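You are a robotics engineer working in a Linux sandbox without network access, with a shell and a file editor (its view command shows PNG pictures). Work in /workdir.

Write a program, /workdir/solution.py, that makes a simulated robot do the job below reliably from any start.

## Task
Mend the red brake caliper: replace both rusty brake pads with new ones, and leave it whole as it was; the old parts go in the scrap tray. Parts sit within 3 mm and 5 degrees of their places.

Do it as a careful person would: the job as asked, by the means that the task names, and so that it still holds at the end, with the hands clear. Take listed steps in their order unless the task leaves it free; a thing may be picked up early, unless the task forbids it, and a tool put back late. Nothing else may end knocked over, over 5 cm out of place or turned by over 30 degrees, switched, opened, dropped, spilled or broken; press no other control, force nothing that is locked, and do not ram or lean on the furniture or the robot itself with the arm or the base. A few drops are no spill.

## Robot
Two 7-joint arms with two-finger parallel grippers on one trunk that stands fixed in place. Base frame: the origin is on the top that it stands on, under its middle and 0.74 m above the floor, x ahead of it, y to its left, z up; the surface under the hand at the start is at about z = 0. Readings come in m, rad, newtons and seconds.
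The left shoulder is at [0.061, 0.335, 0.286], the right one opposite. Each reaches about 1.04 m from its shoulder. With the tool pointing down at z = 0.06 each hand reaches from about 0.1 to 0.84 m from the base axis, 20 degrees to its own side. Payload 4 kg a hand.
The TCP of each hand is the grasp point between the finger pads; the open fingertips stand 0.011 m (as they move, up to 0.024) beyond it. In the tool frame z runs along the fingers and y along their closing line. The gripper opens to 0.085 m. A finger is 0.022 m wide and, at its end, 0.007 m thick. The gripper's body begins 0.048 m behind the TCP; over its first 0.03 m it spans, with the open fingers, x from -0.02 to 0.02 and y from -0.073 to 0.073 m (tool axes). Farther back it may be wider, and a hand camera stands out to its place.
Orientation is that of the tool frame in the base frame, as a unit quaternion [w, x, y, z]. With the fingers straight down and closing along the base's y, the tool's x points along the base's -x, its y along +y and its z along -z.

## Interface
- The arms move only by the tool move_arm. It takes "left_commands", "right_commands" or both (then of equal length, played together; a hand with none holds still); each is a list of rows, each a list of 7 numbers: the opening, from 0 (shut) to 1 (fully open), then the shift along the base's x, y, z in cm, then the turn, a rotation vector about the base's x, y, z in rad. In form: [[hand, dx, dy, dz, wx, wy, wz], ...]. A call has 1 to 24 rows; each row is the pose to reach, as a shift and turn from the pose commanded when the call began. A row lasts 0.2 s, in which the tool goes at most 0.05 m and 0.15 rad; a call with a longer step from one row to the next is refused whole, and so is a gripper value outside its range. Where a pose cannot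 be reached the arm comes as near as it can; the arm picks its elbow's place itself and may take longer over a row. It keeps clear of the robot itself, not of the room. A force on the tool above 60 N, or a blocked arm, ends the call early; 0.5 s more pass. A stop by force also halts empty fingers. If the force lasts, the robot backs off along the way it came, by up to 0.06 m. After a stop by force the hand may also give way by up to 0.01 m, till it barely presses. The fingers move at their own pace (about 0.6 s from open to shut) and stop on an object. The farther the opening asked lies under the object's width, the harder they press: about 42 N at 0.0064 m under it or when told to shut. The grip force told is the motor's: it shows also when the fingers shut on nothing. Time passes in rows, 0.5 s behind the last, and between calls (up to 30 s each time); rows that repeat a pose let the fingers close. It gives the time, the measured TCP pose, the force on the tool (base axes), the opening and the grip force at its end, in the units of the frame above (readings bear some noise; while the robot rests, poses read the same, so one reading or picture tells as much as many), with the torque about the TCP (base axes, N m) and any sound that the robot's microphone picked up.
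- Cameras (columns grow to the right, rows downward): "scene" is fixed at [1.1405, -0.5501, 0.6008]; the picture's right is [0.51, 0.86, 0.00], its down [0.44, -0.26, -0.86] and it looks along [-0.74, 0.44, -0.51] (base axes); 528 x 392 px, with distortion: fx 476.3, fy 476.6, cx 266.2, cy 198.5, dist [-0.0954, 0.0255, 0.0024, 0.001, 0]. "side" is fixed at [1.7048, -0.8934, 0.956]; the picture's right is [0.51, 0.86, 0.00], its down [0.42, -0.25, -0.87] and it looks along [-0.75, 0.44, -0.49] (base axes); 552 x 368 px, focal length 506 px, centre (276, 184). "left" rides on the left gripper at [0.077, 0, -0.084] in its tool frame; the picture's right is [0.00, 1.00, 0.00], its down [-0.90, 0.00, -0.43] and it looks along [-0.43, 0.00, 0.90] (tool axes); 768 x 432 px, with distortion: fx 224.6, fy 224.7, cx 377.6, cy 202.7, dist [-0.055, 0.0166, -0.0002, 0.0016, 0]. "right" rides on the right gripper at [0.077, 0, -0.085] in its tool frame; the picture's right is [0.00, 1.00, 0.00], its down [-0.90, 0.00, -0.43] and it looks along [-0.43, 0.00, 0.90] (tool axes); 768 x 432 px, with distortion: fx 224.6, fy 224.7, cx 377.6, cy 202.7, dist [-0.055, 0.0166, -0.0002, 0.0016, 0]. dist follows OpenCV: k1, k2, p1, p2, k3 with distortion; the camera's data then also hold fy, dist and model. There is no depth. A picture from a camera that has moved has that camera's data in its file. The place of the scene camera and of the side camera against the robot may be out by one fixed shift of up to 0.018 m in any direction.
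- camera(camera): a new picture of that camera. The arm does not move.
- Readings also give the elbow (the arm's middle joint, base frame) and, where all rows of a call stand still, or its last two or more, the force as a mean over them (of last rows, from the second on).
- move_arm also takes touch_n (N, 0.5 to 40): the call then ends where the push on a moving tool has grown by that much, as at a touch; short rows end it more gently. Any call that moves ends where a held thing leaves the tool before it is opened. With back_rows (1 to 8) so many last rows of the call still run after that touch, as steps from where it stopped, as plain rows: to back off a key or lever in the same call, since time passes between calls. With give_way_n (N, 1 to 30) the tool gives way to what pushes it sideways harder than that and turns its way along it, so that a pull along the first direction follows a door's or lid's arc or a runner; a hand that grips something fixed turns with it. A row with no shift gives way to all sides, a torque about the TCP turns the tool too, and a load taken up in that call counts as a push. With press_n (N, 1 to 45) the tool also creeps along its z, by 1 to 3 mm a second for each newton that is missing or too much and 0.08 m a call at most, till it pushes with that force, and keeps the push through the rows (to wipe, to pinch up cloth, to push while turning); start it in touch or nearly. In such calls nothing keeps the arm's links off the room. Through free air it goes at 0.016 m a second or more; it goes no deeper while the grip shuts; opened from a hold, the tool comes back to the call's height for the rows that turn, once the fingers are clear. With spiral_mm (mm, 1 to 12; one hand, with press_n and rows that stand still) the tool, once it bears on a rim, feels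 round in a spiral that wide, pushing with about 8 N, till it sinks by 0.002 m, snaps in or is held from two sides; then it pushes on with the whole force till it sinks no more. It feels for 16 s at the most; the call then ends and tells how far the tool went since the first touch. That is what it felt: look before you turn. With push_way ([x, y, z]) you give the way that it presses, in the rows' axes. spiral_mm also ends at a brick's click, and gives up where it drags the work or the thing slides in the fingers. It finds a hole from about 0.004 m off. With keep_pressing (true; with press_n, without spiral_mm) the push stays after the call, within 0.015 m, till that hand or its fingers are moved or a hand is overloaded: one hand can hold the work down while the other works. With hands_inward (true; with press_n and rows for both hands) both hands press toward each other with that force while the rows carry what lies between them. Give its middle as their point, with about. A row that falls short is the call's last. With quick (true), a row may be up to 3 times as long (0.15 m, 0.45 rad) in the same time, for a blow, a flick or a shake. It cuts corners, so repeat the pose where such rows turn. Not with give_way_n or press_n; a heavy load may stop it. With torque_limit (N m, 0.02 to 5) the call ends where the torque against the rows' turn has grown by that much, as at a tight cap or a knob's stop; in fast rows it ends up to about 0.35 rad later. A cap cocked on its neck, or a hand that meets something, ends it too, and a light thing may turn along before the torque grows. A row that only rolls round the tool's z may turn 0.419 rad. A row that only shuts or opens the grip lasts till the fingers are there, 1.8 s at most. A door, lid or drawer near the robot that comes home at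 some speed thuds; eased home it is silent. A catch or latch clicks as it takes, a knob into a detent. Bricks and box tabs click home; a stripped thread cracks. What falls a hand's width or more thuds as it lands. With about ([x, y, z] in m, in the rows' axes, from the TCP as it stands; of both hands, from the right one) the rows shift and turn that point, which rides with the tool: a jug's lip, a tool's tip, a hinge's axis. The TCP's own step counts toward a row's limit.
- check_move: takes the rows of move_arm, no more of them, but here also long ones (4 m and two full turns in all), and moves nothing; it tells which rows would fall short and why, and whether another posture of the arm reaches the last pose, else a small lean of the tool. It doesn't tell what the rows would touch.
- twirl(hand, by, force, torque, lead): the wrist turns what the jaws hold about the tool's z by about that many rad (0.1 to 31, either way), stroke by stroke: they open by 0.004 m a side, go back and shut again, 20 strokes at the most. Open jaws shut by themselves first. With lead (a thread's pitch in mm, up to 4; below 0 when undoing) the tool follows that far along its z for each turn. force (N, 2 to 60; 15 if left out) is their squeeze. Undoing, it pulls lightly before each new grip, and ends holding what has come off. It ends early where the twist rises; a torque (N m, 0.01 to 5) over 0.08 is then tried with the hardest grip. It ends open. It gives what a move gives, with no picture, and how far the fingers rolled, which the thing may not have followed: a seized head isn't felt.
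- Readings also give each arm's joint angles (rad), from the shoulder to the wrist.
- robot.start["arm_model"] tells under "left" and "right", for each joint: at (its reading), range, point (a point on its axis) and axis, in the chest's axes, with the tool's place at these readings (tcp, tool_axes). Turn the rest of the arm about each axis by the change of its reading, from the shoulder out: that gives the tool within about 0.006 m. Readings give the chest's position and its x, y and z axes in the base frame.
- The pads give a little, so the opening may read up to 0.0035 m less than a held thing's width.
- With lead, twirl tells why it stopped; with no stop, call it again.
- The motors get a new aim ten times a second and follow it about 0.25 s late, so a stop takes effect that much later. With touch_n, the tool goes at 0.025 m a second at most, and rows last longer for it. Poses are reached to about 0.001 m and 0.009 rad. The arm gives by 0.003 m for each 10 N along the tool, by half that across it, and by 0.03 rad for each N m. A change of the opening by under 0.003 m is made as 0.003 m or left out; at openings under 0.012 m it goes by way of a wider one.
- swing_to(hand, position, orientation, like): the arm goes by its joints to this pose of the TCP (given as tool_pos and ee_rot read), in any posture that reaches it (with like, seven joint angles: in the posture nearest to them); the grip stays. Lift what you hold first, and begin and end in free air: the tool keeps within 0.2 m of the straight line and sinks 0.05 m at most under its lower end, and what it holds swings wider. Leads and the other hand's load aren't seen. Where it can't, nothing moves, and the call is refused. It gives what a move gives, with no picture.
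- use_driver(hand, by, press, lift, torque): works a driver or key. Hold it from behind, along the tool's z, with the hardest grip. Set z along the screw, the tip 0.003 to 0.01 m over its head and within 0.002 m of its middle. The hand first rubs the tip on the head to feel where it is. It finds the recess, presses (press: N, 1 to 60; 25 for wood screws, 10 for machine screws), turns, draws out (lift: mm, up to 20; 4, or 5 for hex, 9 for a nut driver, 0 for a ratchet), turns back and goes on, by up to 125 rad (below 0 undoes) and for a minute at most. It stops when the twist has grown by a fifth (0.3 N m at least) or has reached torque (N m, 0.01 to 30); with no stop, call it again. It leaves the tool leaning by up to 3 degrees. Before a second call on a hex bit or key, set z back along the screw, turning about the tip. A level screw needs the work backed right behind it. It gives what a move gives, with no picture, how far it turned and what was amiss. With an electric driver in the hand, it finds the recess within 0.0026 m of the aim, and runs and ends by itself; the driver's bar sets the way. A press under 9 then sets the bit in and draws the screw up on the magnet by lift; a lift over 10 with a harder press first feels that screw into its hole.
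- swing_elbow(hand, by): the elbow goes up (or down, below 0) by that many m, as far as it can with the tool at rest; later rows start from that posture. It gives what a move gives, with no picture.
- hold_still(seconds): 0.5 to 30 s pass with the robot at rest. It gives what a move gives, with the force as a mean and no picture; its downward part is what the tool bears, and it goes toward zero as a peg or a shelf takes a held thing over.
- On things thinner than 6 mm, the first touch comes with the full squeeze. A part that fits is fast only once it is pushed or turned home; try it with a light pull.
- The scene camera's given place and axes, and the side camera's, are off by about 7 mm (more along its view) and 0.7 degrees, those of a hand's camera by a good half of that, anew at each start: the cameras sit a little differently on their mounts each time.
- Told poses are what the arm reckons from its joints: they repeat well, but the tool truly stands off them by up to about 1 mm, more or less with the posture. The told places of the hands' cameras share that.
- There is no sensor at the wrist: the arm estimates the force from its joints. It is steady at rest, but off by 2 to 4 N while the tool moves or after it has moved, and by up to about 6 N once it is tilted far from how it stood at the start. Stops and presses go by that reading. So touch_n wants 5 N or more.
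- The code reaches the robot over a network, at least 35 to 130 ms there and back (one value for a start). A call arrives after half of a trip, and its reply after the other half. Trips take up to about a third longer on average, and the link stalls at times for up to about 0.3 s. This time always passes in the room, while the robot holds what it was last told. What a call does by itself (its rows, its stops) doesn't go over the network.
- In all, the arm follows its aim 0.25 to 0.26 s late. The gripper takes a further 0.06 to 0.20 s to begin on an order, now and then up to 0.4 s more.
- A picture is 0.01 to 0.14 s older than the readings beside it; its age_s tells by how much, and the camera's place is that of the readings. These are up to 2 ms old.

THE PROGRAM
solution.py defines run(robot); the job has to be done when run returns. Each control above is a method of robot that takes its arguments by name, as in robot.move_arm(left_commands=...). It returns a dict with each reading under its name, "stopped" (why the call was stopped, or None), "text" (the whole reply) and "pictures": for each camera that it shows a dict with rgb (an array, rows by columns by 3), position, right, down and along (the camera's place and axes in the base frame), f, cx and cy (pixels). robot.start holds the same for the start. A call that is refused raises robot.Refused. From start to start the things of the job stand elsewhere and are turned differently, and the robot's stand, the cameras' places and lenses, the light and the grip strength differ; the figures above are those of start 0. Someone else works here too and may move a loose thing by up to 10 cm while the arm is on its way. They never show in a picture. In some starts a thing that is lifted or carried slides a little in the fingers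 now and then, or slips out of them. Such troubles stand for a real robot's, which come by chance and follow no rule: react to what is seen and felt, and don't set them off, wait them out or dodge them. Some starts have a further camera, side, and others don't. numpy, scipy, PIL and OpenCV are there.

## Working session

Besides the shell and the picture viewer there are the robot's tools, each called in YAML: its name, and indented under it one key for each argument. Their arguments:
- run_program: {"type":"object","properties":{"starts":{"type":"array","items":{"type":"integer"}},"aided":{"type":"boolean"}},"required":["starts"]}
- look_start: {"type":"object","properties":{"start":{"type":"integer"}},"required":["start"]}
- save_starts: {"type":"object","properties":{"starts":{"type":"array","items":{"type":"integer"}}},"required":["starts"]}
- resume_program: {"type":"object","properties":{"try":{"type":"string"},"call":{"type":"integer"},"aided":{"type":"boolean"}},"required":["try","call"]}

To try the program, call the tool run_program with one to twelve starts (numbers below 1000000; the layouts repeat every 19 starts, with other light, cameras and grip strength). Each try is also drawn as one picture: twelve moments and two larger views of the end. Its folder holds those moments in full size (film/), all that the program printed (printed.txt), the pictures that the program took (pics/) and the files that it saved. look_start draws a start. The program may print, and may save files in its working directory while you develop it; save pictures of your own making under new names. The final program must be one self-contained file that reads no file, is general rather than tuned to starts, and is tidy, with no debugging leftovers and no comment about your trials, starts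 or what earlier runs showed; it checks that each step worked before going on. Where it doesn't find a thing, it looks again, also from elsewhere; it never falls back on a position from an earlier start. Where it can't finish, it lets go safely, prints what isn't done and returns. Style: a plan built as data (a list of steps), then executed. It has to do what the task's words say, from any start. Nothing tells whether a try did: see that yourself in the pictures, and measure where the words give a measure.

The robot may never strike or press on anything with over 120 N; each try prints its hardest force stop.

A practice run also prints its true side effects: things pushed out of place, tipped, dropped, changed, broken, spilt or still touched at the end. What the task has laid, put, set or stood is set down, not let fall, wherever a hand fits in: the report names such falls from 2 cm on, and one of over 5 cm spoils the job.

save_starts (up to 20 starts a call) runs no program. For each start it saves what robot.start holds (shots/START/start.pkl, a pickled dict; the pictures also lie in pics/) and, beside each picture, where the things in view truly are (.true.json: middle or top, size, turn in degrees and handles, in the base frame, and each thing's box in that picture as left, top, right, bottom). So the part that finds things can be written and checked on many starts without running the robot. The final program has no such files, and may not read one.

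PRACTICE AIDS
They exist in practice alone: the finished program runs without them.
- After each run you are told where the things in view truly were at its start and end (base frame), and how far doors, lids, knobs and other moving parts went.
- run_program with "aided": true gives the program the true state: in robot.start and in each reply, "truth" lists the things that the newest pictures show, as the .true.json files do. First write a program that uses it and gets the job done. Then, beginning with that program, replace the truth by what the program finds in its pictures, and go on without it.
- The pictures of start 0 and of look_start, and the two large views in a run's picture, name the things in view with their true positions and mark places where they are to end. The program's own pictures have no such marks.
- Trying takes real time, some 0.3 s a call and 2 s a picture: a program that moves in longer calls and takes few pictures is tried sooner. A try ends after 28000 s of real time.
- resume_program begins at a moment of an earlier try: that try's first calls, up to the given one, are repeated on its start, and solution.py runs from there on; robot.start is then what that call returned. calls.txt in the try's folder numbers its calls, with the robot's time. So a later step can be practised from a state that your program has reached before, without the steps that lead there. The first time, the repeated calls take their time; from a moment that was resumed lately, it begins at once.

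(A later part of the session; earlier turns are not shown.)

```bash
cd /workdir && cat src/e_bench.py
```

```text
# ---------------------------------------------------------------------------------------- bench

class Bench:
    """What stands where.

    Whatever is neither bare wood nor a known thing counts as a hill. Amid the wood it has upright
    sides, and is the higher the broader it is.
    """

    CELL, HALF, HILL = 5, 1100, 290

    def __init__(self, body, things):
        self.body, self.things = body, [body, *things]
        line = np.arange(-self.HALF, self.HALF, self.CELL, float)
        self.grid = np.stack(np.meshgrid(line, line, [0], indexing="ij"), -1)[:, :, 0]
        self.wood = self.bare = self.free = np.zeros(self.grid.shape[:2], bool)
        self.hills = np.full(self.free.shape, self.HILL)

    def cells(self, points):
        cells = np.clip(np.rint((points[..., :2] + self.HALF) / self.CELL), 0, len(self.grid) - 1).astype(int)
        return cells[..., 0], cells[..., 1]

    def others(self, *things):
        return [thing for thing in self.things if thing.pose is not None and thing not in things]

    def is_bare(self, points, camera):
        """Whether the points lie on bare wood, with no hill between them and the camera."""
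        ways = np.linspace(points, camera, 12)[1:-2]
        return self.bare[self.cells(points)] & np.all(ways[..., 2] >= self.hills[self.cells(ways)], 0)

    def distance(self, mask):
        """For each cell of the mask, how far it is to the nearest cell outside it."""
        return cv2.distanceTransform(mask.astype(np.uint8), cv2.DIST_L2, 5) * self.CELL

    def cover(self, groups):
        """The cells within the convex outlines of groups of points."""
        mask = np.zeros(self.free.shape, np.uint8)
        for points in filter(len, groups):
            cv2.fillConvexPoly(mask, cv2.convexHull(np.ascontiguousarray(np.int32(self.cells(points)[::-1]).T)), 1)
        return mask > 0

    def footprints(self, things):
        return self.cover(apply(thing.pose, thing.corners) for thing in things)

    def paint(self, view, colour, height=0):
        """Where on a level plane the view shows the colour; not a number where it shows nothing."""
        plane = self.grid + [0, 0, height]
        pixels, depth = view.project(plane)
        near = view.shows(pixels) & (depth > 0) & (norm(plane - view.pose[:3, 3], axis=-1) < 3 * view.pose[2, 3])
        column, row = np.rint(pixels[near]).astype(int).T
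        painted = np.full(self.free.shape, np.nan, np.float32)
        painted[near] = likeness(view.tones[row, column], colour)
        return painted

    def widen(self, mask, things):
        """The mask with the footprints of the things, and without small gaps."""
        mask = mask | (self.distance(~self.footprints(things)) < 15)
        return cv2.morphologyEx(np.uint8(mask), cv2.MORPH_CLOSE, np.ones((5, 5))) > 0

    def learn(self, views):
        """Takes as bare the wood that the views show and that under known things; around the robot it is free, too."""
        for view in views:
            wood = cv2.morphologyEx(np.uint8(self.paint(view, "wood") > 0.5), cv2.MORPH_OPEN, np.ones((3, 3)))
            self.wood = self.wood | (wood > 0)
        self.bare = self.widen(self.bare | self.wood, self.others(self.body))
        self.free = self.widen(self.bare, [self.body])
        gaps = self.distance(~self.free & self.cover([self.grid[self.wood]]))
        walls = np.minimum(20 * gaps, 4 * cv2.dilate(gaps, np.ones((25, 25))))
        self.hills = np.minimum(np.maximum(walls, 2.5 * self.distance(~self.free)), self.HILL)

    def patches(self, thing, marks, count=3):
        """Poses at which the thing's footprint covers a patch of marks that has none around it."""
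        middle, half, merits = len(self.grid) // 2, thing.corners[:, :2].max(0), []
        near = self.grid[middle - 30:middle + 31, middle - 30:middle + 31]
        for yaw in range(0, 180, 10):
            beyond = (np.abs(apply(turn("z", -yaw), near)[..., :2]) - half).max(-1)
            inside, around = beyond < -5, (beyond > 10) & (beyond < 30)
            merits.append(cv2.filter2D(np.float32(marks), -1, inside / inside.sum() - 2 * around / around.sum()))
        yaws, merit = 10 * np.argmax(merits, 0), np.max(merits, 0)
        for _ in range(count):
            cell = np.unravel_index(merit.argmax(), merit.shape)
            merit[norm(self.grid - self.grid[cell], axis=-1) < 100] = -np.inf
            yield shift(*self.grid[cell]) @ turn("z", yaws[cell])

    def clearance(self, points, things, margins=0, hilly=True, far=40):
        """How far each point is from the bench and, less its margin, from the things; negative inside them."""
        flat = points.reshape(-1, 3)
        room = np.full(len(flat), float(far))
        for thing in things:
            local = apply(inv(thing.pose), flat)
            near = np.flatnonzero(np.all((local > thing.corners.min(0) - far) & (local < thing.corners.max(0) + far), 1))
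            for solid in thing.solids if len(near) else ():
                room[near] = np.minimum(room[near], (local[near] @ solid.planes[:, :3].T + solid.planes[:, 3]).max(1))
        return np.minimum(room.reshape(points.shape[:-1]) - margins, points[..., 2] - hilly * self.hills[self.cells(points)])

    def landing(self, part, pose, fall):
        """Where the part comes to rest if it sinks straight down from about that pose, or None if not so soon."""
        poses = raised(pose, np.arange(-fall, 10, 0.25))
        free = self.clearance(apply(poses, part.hull), self.others(part), hilly=False).min(1) > -0.1
        return poses[np.flatnonzero(~free)[-1] + 1] if free[-1] and not free.all() else None

    def spots(self, part, rest, near, shoulder):
        """Poses within reach in which the part would rest well clear of everything, and a cost for each."""
        openness, reach = self.distance(self.free), norm(self.grid[..., :2] - shoulder[:2], axis=-1)
        room = np.minimum(openness - 25, self.distance(~self.footprints(self.others(part))))
        own_side = np.abs(self.grid[..., 1] - shoulder[1]) < 480
        places = self.grid[::4, ::4][((room > 30) & (reach < 900) & own_side)[::4, ::4]]
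        ways = np.linspace(places, near, 16)[:12]
        costs = (norm(ways[0, :, :2] - near[:2], axis=1) / 150 + np.maximum(reach[self.cells(places)] - 780, 0) / 80
                 + np.maximum(130 - openness[self.cells(ways)].min(0), 0) / 50)
        best = np.argsort(costs)[:600]
        turns = np.array([turn("z", yaw) @ rest @ twin for yaw in range(0, 360, 15) for twin in part.TWINS])
        poses = (np.array([shift(*place) for place in places[best]]).reshape(-1, 1, 4, 4) @ turns).reshape(-1, 4, 4)
        least = room[self.cells(apply(poses, part.hull))].min(1)
        costs = np.repeat(costs[best], len(turns)) + np.clip(50 - least, 0, None) / 20
        return poses[least > 18], costs[least > 18]


# ---------------------------------------------------------------------------------------- parts

# The tool's pose in the part's frame, the part's width there, the opening to come with, how far the
# hand may stay above that pose, a cost, and whether the part can be put into the caliper like that.
Grip = namedtuple("Grip", "pose width opening rise cost exact")

# The way into a seat as offsets from it, the height from which on the part has entered, the force that
# then takes it home, the height and the sound that tell so, and how many catches a grip on it bears.
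Entry = namedtuple("Entry", "way entered force landed sound tries")

# Where to try next, across the seat, when a part catches.
TRIMS = (0, 0), (0, 0), (0, 1.5), (0, -1.5), (-1.2, 0), (1.2, 0), (-0.6, 2.8), (-0.6, -2.8)


def reach_for(point, lean, yaw, depth):
    """A tool pose that comes down on the point, which ends up depth beyond its centre point."""
    return shift(*point) @ lean @ turn("z", yaw) @ DOWN @ shift(z=-depth)


class Part(Thing):
    """A loose thing with its ways to be held and to lie, the handiest one first.

    TWINS are the turns that leave it looking the same, LEANS are the turns from which it falls into the
    handiest way, and MERIT is how well it has to match the pictures.
    """

    TWINS, LEANS, MERIT = (np.eye(4),), (), 0.8

    def __init__(self, name, solids, grips, rests):
        super().__init__(name, solids)
        self.seat, self.trims, self.been = None, itertools.cycle(TRIMS), []
        self.grips = [grip._replace(pose=twin @ grip.pose) for grip in grips for twin in self.TWINS]
        self.rests, self.leans = [*map(self.on_bench, rests)], [*map(self.on_bench, self.LEANS)]
        self.lies = self.rests[:1] + self.leans + self.rests[1:]
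        self.hull = np.vstack([self.skin[0][::8], self.corners[ConvexHull(self.corners).vertices]])

    def on_bench(self, lie):
        return shift(*-apply(lie, self.middle)[:2], -apply(lie, self.corners)[:, 2].min()) @ lie

    def bench_grips(self, rests, tilt):
        """The grips that clear the bench in one of the rests and lean no more than tilt, each also as it sits then."""
        for rest, twin, grip in itertools.product(rests, self.TWINS, self.grips):
            tool = rest @ twin @ grip.pose
            rise = max(1.5 - apply(tool, hand_points(grip.width))[:, 2].min(), 0)
            if rise < grip.rise + 1 and -tool[2, 2] > np.cos(np.radians(tilt)):
                yield grip, grip._replace(pose=inv(rest @ twin) @ raised(tool, rise))

    def touches(self):
        """Ways to put the shut fingers on the top of the part."""
        tops = apply(self.pose, self.skin[0][self.skin[1] @ self.pose[2, :3] > 0.7])
        leans = np.eye(4), *(turn(axis, lean) for axis in "xy" for lean in both(20))
        return [Grip(inv(self.pose) @ reach_for(top, turn("z", yaw) @ lean, 0, 26), 0, 0, 0, norm(top - self.centre) / 20 + (k > 0), False)
                for top in tops[::len(tops) // 12 + 1] for yaw in range(0, 360, 30) for k, lean in enumerate(leans)]

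    def way_out(self):
        """The shift that frees the part before it can be lifted."""
        return np.eye(4)

    def is_at(self, pose, millimetres, degrees):
        return any(norm(apply(pose @ twin, self.middle) - self.centre) < millimetres
                   and norm(gap(pose @ twin, self.pose)[3:]) < np.radians(degrees) for twin in self.TWINS)

    def is_seated(self):
        return self.is_at(self.seat, 2.2, 4.5)

    def targets(self):
        """The ways to bring the part to its seat, each as the poses to pass, and their costs; best is as it sat."""
        return [[self.seat @ twin] for twin in self.TWINS], 5 * np.arange(len(self.TWINS))

    def fittings(self):
        """The poses in the caliper that the part may have if it is near where it is believed to be."""
        return [self.seat] if norm(self.seat[:2, 3] - self.pose[:2, 3]) < 30 else []

    def doubles(self):
        """The poses in which the part would look much the same as it does now."""
        return [self.pose]

    def toppled(self):
        """The part turned about its middle onto each of its rests, with the degrees it takes, nearest first."""
        results = []
        for twin, rest in itertools.product(self.TWINS, self.rests):
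            up = self.pose[:3, :3] @ (twin @ inv(rest))[:3, 2]
            axis, angle = np.cross(up, [0, 0, 1]), np.arccos(np.clip(up[2], -1, 1))
            tilt = nudge([0, 0, 0, *axis / (norm(axis) + 1e-9) * angle])
            results.append((shift(*self.centre) @ tilt @ shift(*-self.centre) @ self.pose, np.degrees(angle)))
        return sorted(results, key=lambda result: result[1])


class Pad(Part):
    """It enters clear of the caliper's bosses, and then slides down along them."""

    MERIT = 0.55
    ENTRY = Entry([(4, 0, 72), (4, 0, 52), (-0.4, 0, 52)], 24, 18, 7, "", 1)

    def __init__(self, name, colour, thickness):
        faces, edges = (thickness, thickness + 11, 3), (76, Hand.WIDE, 13)
        grips = [Grip(reach_for((thickness / 2, 0, 40), turn("x", lean), yaw, 17), *faces, abs(lean) / 20, True)
                 for lean in (0, -5, 5, -12, 12) for yaw in (90, -90)]
        grips += [Grip(reach_for((width / 2, side * y, z), turn("x", -side * lean), yaw, depth), width, width + 11, 3, cost, False)
                  for y, z, width, depth, cost, leans in ((22, 28, thickness, 12, 2, (45, 90, 135)), (27, 57, 5, 18, 3, range(-45, 91, 22)),
                                                          (27, 10, thickness, 17, 3, range(68, 181, 22)))
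                  for side in SIDES for lean in leans for yaw in (90, -90)]
        grips += [Grip(reach_for((4, 0, 34), turn("y", lean), yaw, 7), *edges, 1.5, False)
                  for lean in (0, -20, 20, -45, 45, -65, 65, -90, 90, -115, 115, -135, 135) for yaw in (0, 180)]
        super().__init__(name, pad_shape(colour, thickness), grips, [np.eye(4), turn("y", 90), turn("y", -90)])


class Clip(Part):
    TWINS = np.eye(4), turn("z", 180)
    ENTRY = Entry([(-1.5, 0, 30), (-1.5, 0, 19), (0, 0, 19)], 12, 40, 12, "snap", len(TRIMS))

    def __init__(self, name):
        grips = [Grip(reach_for((0, 0, 8), turn("y", -lean), yaw, 19), 20, 27, 12, cost + (yaw != 0), lean < 40)
                 for lean, cost in ((30, 0), (20, 0.8), (45, 0.4), (0, 1), (65, 2), (90, 2), (120, 2)) for yaw in (0, 180)]
        grips += [Grip(reach_for((0, 0, -8), turn("y", -lean), yaw, 12), 72, 82, 12, 3, False) for lean in range(0, 181, 30) for yaw in (0, 180)]
        grips += [Grip(reach_for((0, y, z), turn("x", lean), yaw, 17), width, width + 12, 3, 3.5, False)
                  for y, z, width, leans in ((0, 9, 6, range(-60, 61, 30)), (-27, -7, 2, range(30, 181, 30))) for lean in leans for yaw in (90, -90)]
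        super().__init__(name, clip_shape(), grips, [turn("y", 90)])


class Spring(Part):
    TWINS, LEANS, MERIT = (np.eye(4), turn("z", 180)), (turn("y", 35), turn("y", 55)), 1.1
    ENTRY = Entry([(0, 0, 30), (0, 0, 12)], 0, 0, 1.8, "", len(TRIMS))

    def __init__(self, name):
        grips = [Grip(reach_for((0, 0, 16), turn("z", yaw) @ turn("y", lean), 0, 18), 14, 26, 3, abs(lean) / 20 + yaw / 180, abs(lean) < 30)
                 for yaw in (0, 90) for lean in (0, -20, 20, -45, 45)]
        grips += [Grip(reach_for((0, 0, 8), turn("y", lean), yaw, 12), 71, 83, 5, 2.5, False) for lean in range(0, 181, 15) for yaw in (0, 180)]
        grips += [Grip(reach_for((0, 24, 7.5), turn("x", lean), yaw, 17), 16, 28, 3, 3.5, False) for lean in range(-210, 31, 30) for yaw in (90, -90)]
        super().__init__(name, spring_shape(), grips, [np.eye(4), turn("y", 143.3), turn("y", 180)])


class Pin(Part):
    """Being round, it is always reckoned as turned so that its y axis is level."""

    LEANS = turn("y", -45), turn("y", 45)
    ROLLS = 0, -12, 12, -22, 22, -30, 30

    def __init__(self, name):
        grips = [grip._replace(cost=grip.cost + cost, rise=7) for station, cost in ((3, 0), (14, 0.6)) for grip in self.grips_at(station, 6, (0,))]
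        grips += [grip._replace(cost=grip.cost / 2 + 1.5 + abs(station - 15) / 30, opening=width + 8, rise=7, exact=False)
                  for station, width in ((45, 11), (23, 6), (0, 6), (-20, 6), (-38, 6))
                  for grip in self.grips_at(station, width, (0, -24, 24, -45, 45), (0, -18, 18, -38, 38), 18)]
        super().__init__(name, pin_shape(), grips, [turn("y", -PIN_SLOPE)])
        self.pushed_from = np.inf

    @staticmethod
    def grips_at(station, width, rolls=ROLLS, pitches=(0, -15, 15), depth=17):
        return [Grip(reach_for((station, 0, 0), turn("x", roll) @ turn("y", pitch), yaw, depth), width, width + 15, 0,
                     abs(roll) / 20 + abs(pitch) / 15 + (yaw == 0) / 4, True)
                for roll in rolls for pitch in pitches for yaw in (180, 0)]

    def unroll(self, up=(0, 0, 1)):
        _, y, z = np.array(up) @ self.pose[:3, :3]
        self.pose = self.pose @ turn("x", np.degrees(np.arctan2(-y, z)))

    def stand_out(self):
        """How far the pin stands out of its seat, or None if it is not in that hole."""
        pose = inv(self.seat) @ self.pose
        return pose[0, 3] if pose[0, 3] < 88 and norm(pose[1:3, 3]) < 6 and pose[0, 0] > 0.99 else None

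    def way_out(self):
        depth, *aside = apply(inv(self.seat) @ self.pose, (-52, 0, 0))
        return shift(*self.pose[:3, 0] * (43 - depth)) if 0 < depth < 39 and norm(aside) < 6 else np.eye(4)

    def stroke(self, start, end, swing, roll=0):
        """The poses that the pin passes when it is worked along its hole."""
        return [self.seat @ shift(out) @ turn("x", roll + angle) for out in (start, end) for angle in (0, -swing, swing)]

    def targets(self):
        return [self.stroke(97, 50, 14, roll) for roll in self.ROLLS], np.abs(self.ROLLS) / 20

    def fittings(self):
        out = self.stand_out()
        return [] if out is None else [self.seat @ shift(near) for near in range(0, 88, 2)]

    def is_at(self, pose, millimetres, degrees):
        return norm(pose[:3, 3] - self.pose[:3, 3]) < millimetres and pose[:3, 0] @ self.pose[:3, 0] > np.cos(np.radians(degrees))

    def is_seated(self):
        return self.is_at(self.seat, 1.5, 4.5)

    def doubles(self):
        self.unroll()
        return [self.pose @ shift(slide) @ turn("z", yaw) @ turn("y", slope)
                for slide in range(-60, 61, 5) for yaw in (0, 180) for slope in range(-40, 41, 20)]

    def toppled(self):
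        self.unroll()
        return super().toppled()


@cache
def hand_points(opening, spacing=5):
    """Points on the fingers, the camera and the wrist, in the tool's frame."""
    solids = hand_shape(opening)
    wrist = [Solid("hand", box((35, 100), both(25), (-112, -68))), Solid("hand", lathe(2, (0, 0), (-80, 42), (-140, 50), (-330, 50))),
             Solid("hand", lathe(2, (0, 0), (-135, 70), (-185, 70)))]
    return np.vstack([*(solid.points for solid in solids + wrist), surface(solids[1::2], spacing)[0],
                      surface(solids[::2], 2.4 * spacing)[0], surface(wrist, 5.6 * spacing)[0]])
```

```bash
cd /workdir && cat src/f_worker.py; diff -u /tmp/src_029/f_worker.py src/f_worker.py;  diff -u /tmp/src_029/d_arm.py src/d_arm.py
```

```text
# --------------------------------------------------------------------------------------- worker

Choice = namedtuple("Choice", "grip goal cost")


def back(poses):
    return poses @ shift(z=-25)


def hover(poses):
    """Where the tool waits before it comes to a pose, and after it has left it."""
    return raised(back(poses), 45)


class Worker:
    """The working arm and its camera, with the looks and moves that all steps are made of."""

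    def __init__(self, hand, bench):
        self.hand, self.bench = hand, bench
        self.lens, self.wood = np.eye(4), None
        self.held = self.grip = None

    # Moving

    def room(self, poses, opening, *ignored, load=False, roughly=False):
        """How far the hand, and perhaps its load, stay from everything at each pose; the wrist wants a margin."""
        points = hand_points(round(opening), 25 if roughly else 5)
        if load and self.held:
            points = np.vstack([points, apply(inv(self.grip.pose), self.held.hull)])
        margins = np.clip(-40 - points[:, 2], 0, 120) / 10
        return self.bench.clearance(apply(poses, points), self.bench.others(self.held, *ignored), margins).min(-1)

    def expect(self, went=True, otherwise="the arm was stopped"):
        """Checks that a move went through and that the load is still there."""
        if self.held:
            self.held.pose = self.hand.pose @ inv(self.grip.pose)
            if not self.is_holding():
                raise Mishap(f"the {self.held.name} slipped out of the fingers")
        if not went:
            raise Mishap(otherwise)

    def is_holding(self):
        return abs(self.hand.width - self.grip.width) < 3.5 and "left the tool" not in self.hand.text

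    def route(self, goal):
        """A way to the goal that rises over whatever stands between; with a load, the lowest of several."""
        ways = [self.lifted(self.hand.sweep(goal, lead)) for lead in ((0, -1, 1) if self.held else (0,))]
        costs = [way[:, 2, 3].max() + 60 * (k > 0) - 20 * min(self.room(way, self.hand.width, load=True, roughly=True).min(), 0)
                 for k, way in enumerate(ways)]
        return *ways[np.argmin(costs)], goal

    def lifted(self, path):
        lifts, tight = np.zeros(len(path)), np.arange(len(path))
        while len(tight) and lifts.max() < Bench.HILL:
            tight = tight[self.room(raised(path[tight], lifts[tight]), self.hand.width, self.bench.body, load=True) < 14]
            lifts[tight] += 12
        lifts = maximum_filter1d(lifts, 3)
        return raised(path, np.minimum(np.maximum.accumulate(lifts), np.maximum.accumulate(lifts[::-1])[::-1]))

    def travel(self, goal):
        """Goes through free air and tells whether it got there; where the arm falls short, it tries on from there."""
        for _ in range(3):
            self.unwind()
            self.hand.move(*self.route(goal))
            self.expect(not self.hand.stopped)
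            there = norm(gap(self.hand.pose, goal) * [1, 1, 1, 100, 100, 100]) < 8
            if there and not self.hand.is_wound():
                break
            self.hand.aim = self.hand.pose
        return there

    def go(self, goal):
        if not self.travel(goal):
            self.shun(goal, "the arm cannot get there")

    def shun(self, pose, reason):
        """Has the next attempt prefer other poses than this one."""
        self.hand.troubles.append(pose)
        raise Mishap(reason)

    def feel(self, *goals, force=9, pace=5):
        """Moves gently and tells whether it got through. The force reading wavers, so a touch has to recur."""
        for goal in goals:
            for _ in range(4):
                start = self.hand.pose
                if self.hand.move(goal, pace=pace, touch_n=force):
                    break
                self.expect("out of reach" not in self.hand.text)
                if norm(gap(start, self.hand.pose)[:3]) < 4:
                    return False
                self.hand.move(blend(self.hand.pose, start, 2 / norm(gap(start, self.hand.pose)[:3])))
            else:
                return False
        self.expect()
        return True

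    def unwind(self):
        """High over the bench, brings an arm that has wound itself up back to its usual posture."""
        hand = self.hand
        if hand.is_wound():
            hand.move(raised(hand.aim, max(0, 330 - hand.aim[2, 3])))
            if not hand.swing(self.home()):
                hand.straighten()
                hand.swing(hand.pose)
            self.expect()

    def home(self):
        """A pose high over the bench, at a comfortable distance from the shoulder."""
        way = self.hand.pose[:2, 3] - self.hand.shoulder[:2]
        yaw = np.degrees(np.arctan2(way[1], way[0]))
        return shift(*self.hand.shoulder[:2], 350) @ turn("z", yaw) @ shift(420) @ turn("z", 180) @ DOWN

    # Looking

    def picture(self):
        view = View(self.hand.picture(), self.hand)
        self.wood = view.wood() if self.wood is None else self.wood
        view.tones -= self.wood
        view.pose = view.pose @ self.lens
        return view

    def viewpoints(self, target, distance, count, *ignored):
        """Tool poses from which the camera sees the target from so many sides."""
        sides = np.array(list(itertools.product(range(0, 360, 15), (65, 78, 52, 105, 118))))
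        cameras = np.array([shift(*target) @ turn("z", azimuth) @ turn("y", elevation + 90) @ turn("z", 90) @ shift(z=-distance)
                            for azimuth, elevation in sides])
        poses = cameras @ inv(self.hand.mount)
        sight = target + (cameras[:, None, :3, 3] - target) * np.linspace(25 / distance, 1, 20)[:, None]
        costs = (self.hand.strain(poses) + np.abs(sides[:, 1] - 65) / 30 + 3 * (sides[:, 1] > 90)
                 + 0.15 * np.abs(self.hand.posture(poses) - self.hand.posture(self.hand.aim)).sum(1)
                 + 2 * (self.bench.clearance(sight, self.bench.others(self.held, *ignored)).min(1) < 0))
        costs[self.room(poses, self.hand.opening if not self.held else self.hand.width, load=True) < 15] = np.inf
        chosen, bearings = [], np.radians(sides[:, 0] + 180 * (sides[:, 1] > 90))
        while len(chosen) < count and np.isfinite(costs.min()):
            chosen.append(costs.argmin())
            apart = np.abs(wrap(bearings - bearings[chosen[-1]]))
            costs = costs + np.where(apart < 0.3, np.inf, 5 * np.maximum(1 - apart / min(2 * np.pi / count, 1.6), 0))
        return sorted(poses[chosen], key=lambda pose: self.hand.posture(pose)[6])

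    def look(self, target, distance, count, *ignored):
        """Pictures of the target from several sides, from farther off if the arm cannot come that near."""
        if not self.held:
            self.hand.opening = Hand.WIDE
        for stretch in (1, 1.25, 1.6, 0.8, 2.2):
            poses = self.viewpoints(target, distance * stretch, count, *ignored)
            if len(poses) >= min(count, 2):
                break
        views = []
        for pose in poses:
            self.travel(pose)
            views.append(self.picture())
        return views

    # Handling

    def reachable(self, part, pose, grips):
        """Those of the grips that can be had on the part at a pose, each just clear of what it lies on."""
        tools = pose @ np.array([grip.pose for grip in grips]).reshape(-1, 4, 4)
        costs = [grip.cost for grip in grips] + self.hand.strain(tools) + self.hand.strain(hover(tools))
        for k in np.argsort(costs)[:np.isfinite(costs).sum()]:
            grip, tries = grips[k], raised(tools[k], np.arange(grips[k].rise + 1))
            rooms = np.minimum(self.room(tries, grip.width, part), self.room(tries, grip.opening, part))
            tool = tries[np.argmax(rooms >= min(rooms.max(), 0.9))]
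            if rooms.max() > 0.3 and self.room(np.array([back(tool), hover(tool)]), grip.opening, part).min() > 2:
                yield grip._replace(pose=inv(pose) @ tool, cost=costs[k])

    def pair(self, part, grips, goals, costs=0, loosely=False, is_good=None):
        """The grip and the goal that strain the arm least and bump into nothing, or None.

        The grips come by rising cost, and each goal is a series of poses that the part has to pass.
        Where it is set down loosely, the fingertips may touch a little before it does.
        """
        best, goals, costs = Choice(None, None, np.inf), np.array(goals), costs + np.zeros(len(goals))
        for grip in grips if len(goals) else ():
            if grip.cost >= best.cost:
                break
            tools = raised(goals @ grip.pose, loosely * (grip.rise + 1))
            totals = grip.cost + costs + self.hand.strain(tools).max(1) + self.hand.strain(hover(tools[:, 0]))
            order = np.argsort(totals)[:(totals < best.cost).sum()]
            for k in order[self.room(tools[order, 0], grip.opening, part, roughly=True) > 1][:400]:
                leaving = np.array([tools[k, 0], back(tools[k, 0]), hover(tools[k, 0])])
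                if self.room(leaving, grip.opening, part).min() > 1 and self.room(tools[k], grip.width, part).min() > 1:
                    if not is_good or is_good(goals[k, 0]):
                        best = Choice(grip, goals[k, 0], totals[k])
                        break
                    costs[k] = np.inf
        return best if best.grip else None

    def choose(self, part, grips, *goals):
        """Pairs a goal with a grip that can be had on the part where it is; in the hand, it keeps its grip."""
        return self.pair(part, [self.grip] if self.held else self.reachable(part, part.pose, grips), *goals)

    def approach(self, pose):
        """Comes gently from above to a pose."""
        self.expect(self.hand.move(hover(pose)))
        if not self.feel(back(pose), pose @ shift(z=-2)):
            self.shun(pose, "the way down is blocked")
        self.hand.settle(pose)

    def grasp(self, part, grip):
        """Shuts the fingers on the part; on a flat one, with their tips down on the bench."""
        hand, pose = self.hand, part.pose @ grip.pose
        hand.opening = grip.opening
        self.go(hover(pose))
        hand.jaws(grip.opening)
        self.approach(pose)
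        above = apply(pose, hand_points(round(grip.opening)))[:, 2].min()
        if above < 3:
            hand.move(raised(pose, -above - 0.5), pace=1.5, touch_n=6)
        hand.jaws(0)
        miss = gap(np.eye(4), inv(pose) @ hand.pose) * [1, 0, 1, 0, 1, 0]
        self.held, self.grip = part, grip._replace(pose=grip.pose @ nudge(miss), cost=0)
        if not self.is_holding():
            self.shun(pose, f"the fingers missed the {part.name}")

    def lift(self):
        freed = self.held.way_out() @ self.hand.aim
        if not np.allclose(freed, self.hand.aim):
            self.feel(freed, force=25)
        goal = raised(self.hand.aim, 70)
        self.expect(self.feel(goal, force=15, pace=8) or self.hand.move(goal, pace=4), f"the {self.held.name} is stuck")

    def release(self):
        """Opens the fingers and takes them away."""
        self.hand.jaws(self.grip.opening)
        self.held = None
        self.expect(self.hand.move(back(self.hand.aim), hover(self.hand.aim), pace=10))

    def set_down(self, goal):
        """Lowers the load onto the bench or the tray till it touches."""
        pose = goal @ self.grip.pose
        if self.feel(raised(pose, self.grip.rise + 5)):
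            self.feel(raised(pose, -10), force=6, pace=2.5)
        self.expect(self.hand.pose[2, 3] < pose[2, 3] + 30, "the way down is blocked")
        self.release()

    def twist(self, axis, distance, lead, swing):
        """Works the held pin along its hole, turning it to and fro; gives how far the hand got."""
        hand, sense = self.hand, np.sign(distance)
        hold, last, trim, done = inv(axis) @ hand.aim, np.zeros(4), np.zeros(2), [0]
        while done[-1] < abs(distance) - 0.3 and (len(done) < 8 or done[-1] > done[-7] + 1):
            target = np.r_[sense * min(done[-1] + lead, abs(distance) + 2), trim, swing * (-1) ** len(done)]
            count = max(3, int(np.ceil(abs(target[3] - last[3]) / 7)))
            stroke = np.linspace(last, target, count + 1)[1:]
            self.expect(hand.play([axis @ shift(*row[:3]) @ turn("x", row[3]) @ hold for row in stroke]))
            reached = (inv(axis) @ hand.pose @ inv(hold))[:3, 3]
            last, trim = target, np.clip(trim - 0.3 * reached[1:], -3, 3)
            done.append(sense * reached[0])
        self.expect(hand.move(axis @ shift(sense * done[-1]) @ hold))
        return done[-1]

    def shove(self, axis, distance):
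        """Pushes against the axis with shut fingers, a little harder each time, till nothing gives."""
        hand, start = self.hand, self.hand.pose
        hold, trim, done, lag = inv(axis) @ hand.aim, np.zeros(2), 0, 0
        while done < distance + 3:
            ahead = min(done + min(lag + 8, 18), distance + 12)
            self.expect(hand.move(axis @ shift(-ahead, *trim) @ hold, pace=4))
            reached = gap(start, hand.pose)[:3] @ axis[:3, :3]
            if -reached[0] < done + 0.7 and lag > 7:
                break
            done, trim = -reached[0], np.clip(trim - 0.7 * reached[1:], -6, 6)
            lag = ahead - done
        self.expect(hand.move(axis @ shift(5 - done) @ hold))
--- /tmp/src_029/f_worker.py	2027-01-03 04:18:44.145269880 +0000
+++ src/f_worker.py	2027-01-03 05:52:53.847374743 +0000
@@ -45,14 +45,19 @@
         return abs(self.hand.width - self.grip.width) < 3.5 and "left the tool" not in self.hand.text
 
     def route(self, goal):
-        """A way to the goal that rises over whatever stands between."""
-        path = np.array(self.hand.sweep(goal))
+        """A way to the goal that rises over whatever stands between; with a load, the lowest of several."""
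+        ways = [self.lifted(self.hand.sweep(goal, lead)) for lead in ((0, -1, 1) if self.held else (0,))]
+        costs = [way[:, 2, 3].max() + 60 * (k > 0) - 20 * min(self.room(way, self.hand.width, load=True, roughly=True).min(), 0)
+                 for k, way in enumerate(ways)]
+        return *ways[np.argmin(costs)], goal
+
+    def lifted(self, path):
         lifts, tight = np.zeros(len(path)), np.arange(len(path))
         while len(tight) and lifts.max() < Bench.HILL:
             tight = tight[self.room(raised(path[tight], lifts[tight]), self.hand.width, self.bench.body, load=True) < 14]
             lifts[tight] += 12
         lifts = maximum_filter1d(lifts, 3)
-        return *raised(path, np.minimum(np.maximum.accumulate(lifts), np.maximum.accumulate(lifts[::-1])[::-1])), goal
+        return raised(path, np.minimum(np.maximum.accumulate(lifts), np.maximum.accumulate(lifts[::-1])[::-1]))
 
     def travel(self, goal):
         """Goes through free air and tells whether it got there; where the arm falls short, it tries on from there."""
--- /tmp/src_029/d_arm.py	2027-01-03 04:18:44.145190550 +0000
+++ src/d_arm.py	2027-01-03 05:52:53.846786242 +0000
@@ -74,18 +74,23 @@
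         elbow = self.shoulder + apply(turn("z", swing) @ turn("y", lean), (0, 0, self.links[0]))
         return abs(self.angles[4]) > 2.1 or norm(elbow - self.elbow) > 220
 
-    def sweep(self, goal):
-        """The poses on the way to the goal as the joints turn evenly. The wrist passes straight only unrolled."""
+    def sweep(self, goal, lead):
+        """The poses on the way to the goal as the joints turn evenly. The wrist passes straight only unrolled.
+
+        With a lead of 1 the shoulder swings before the other joints move, and with -1 after them.
+        """
         start, end = self.posture(self.aim), self.posture(goal)
         if abs(start[5]) > 0.3 and abs(self.angles[4] - start[4]) > np.pi / 2:
             start[4:] = start[4] - np.pi * np.sign(start[4]), -start[5], start[6] + np.pi
         start[6] += 2 * np.pi * np.round((self.angles[4] + self.angles[6] - start[4] - start[6]) / (2 * np.pi))
         stations = np.linspace(start, end, 4)
+        if lead:
+            stations[1:3] = np.r_[end[0], start[1:]] if lead > 0 else np.r_[start[0], end[1:]]
         if start[5] * end[5] < 0:
             stations[1:3, 4:6] = (0, start[5]), (0, end[5])
         legs = [np.linspace(a, b, int(norm((b - a) * [25, 25, 0, 20, 10, 12, 9])) + 1, endpoint=False)
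                 for a, b in zip(stations, stations[1:])]
-        return [*map(self.pose_at, np.vstack(legs)), goal]
+        return np.array([*map(self.pose_at, np.vstack(legs)), goal])
 
     def play(self, poses, **options):
         """Runs one row to each pose and tells whether that went without a stop."""
```

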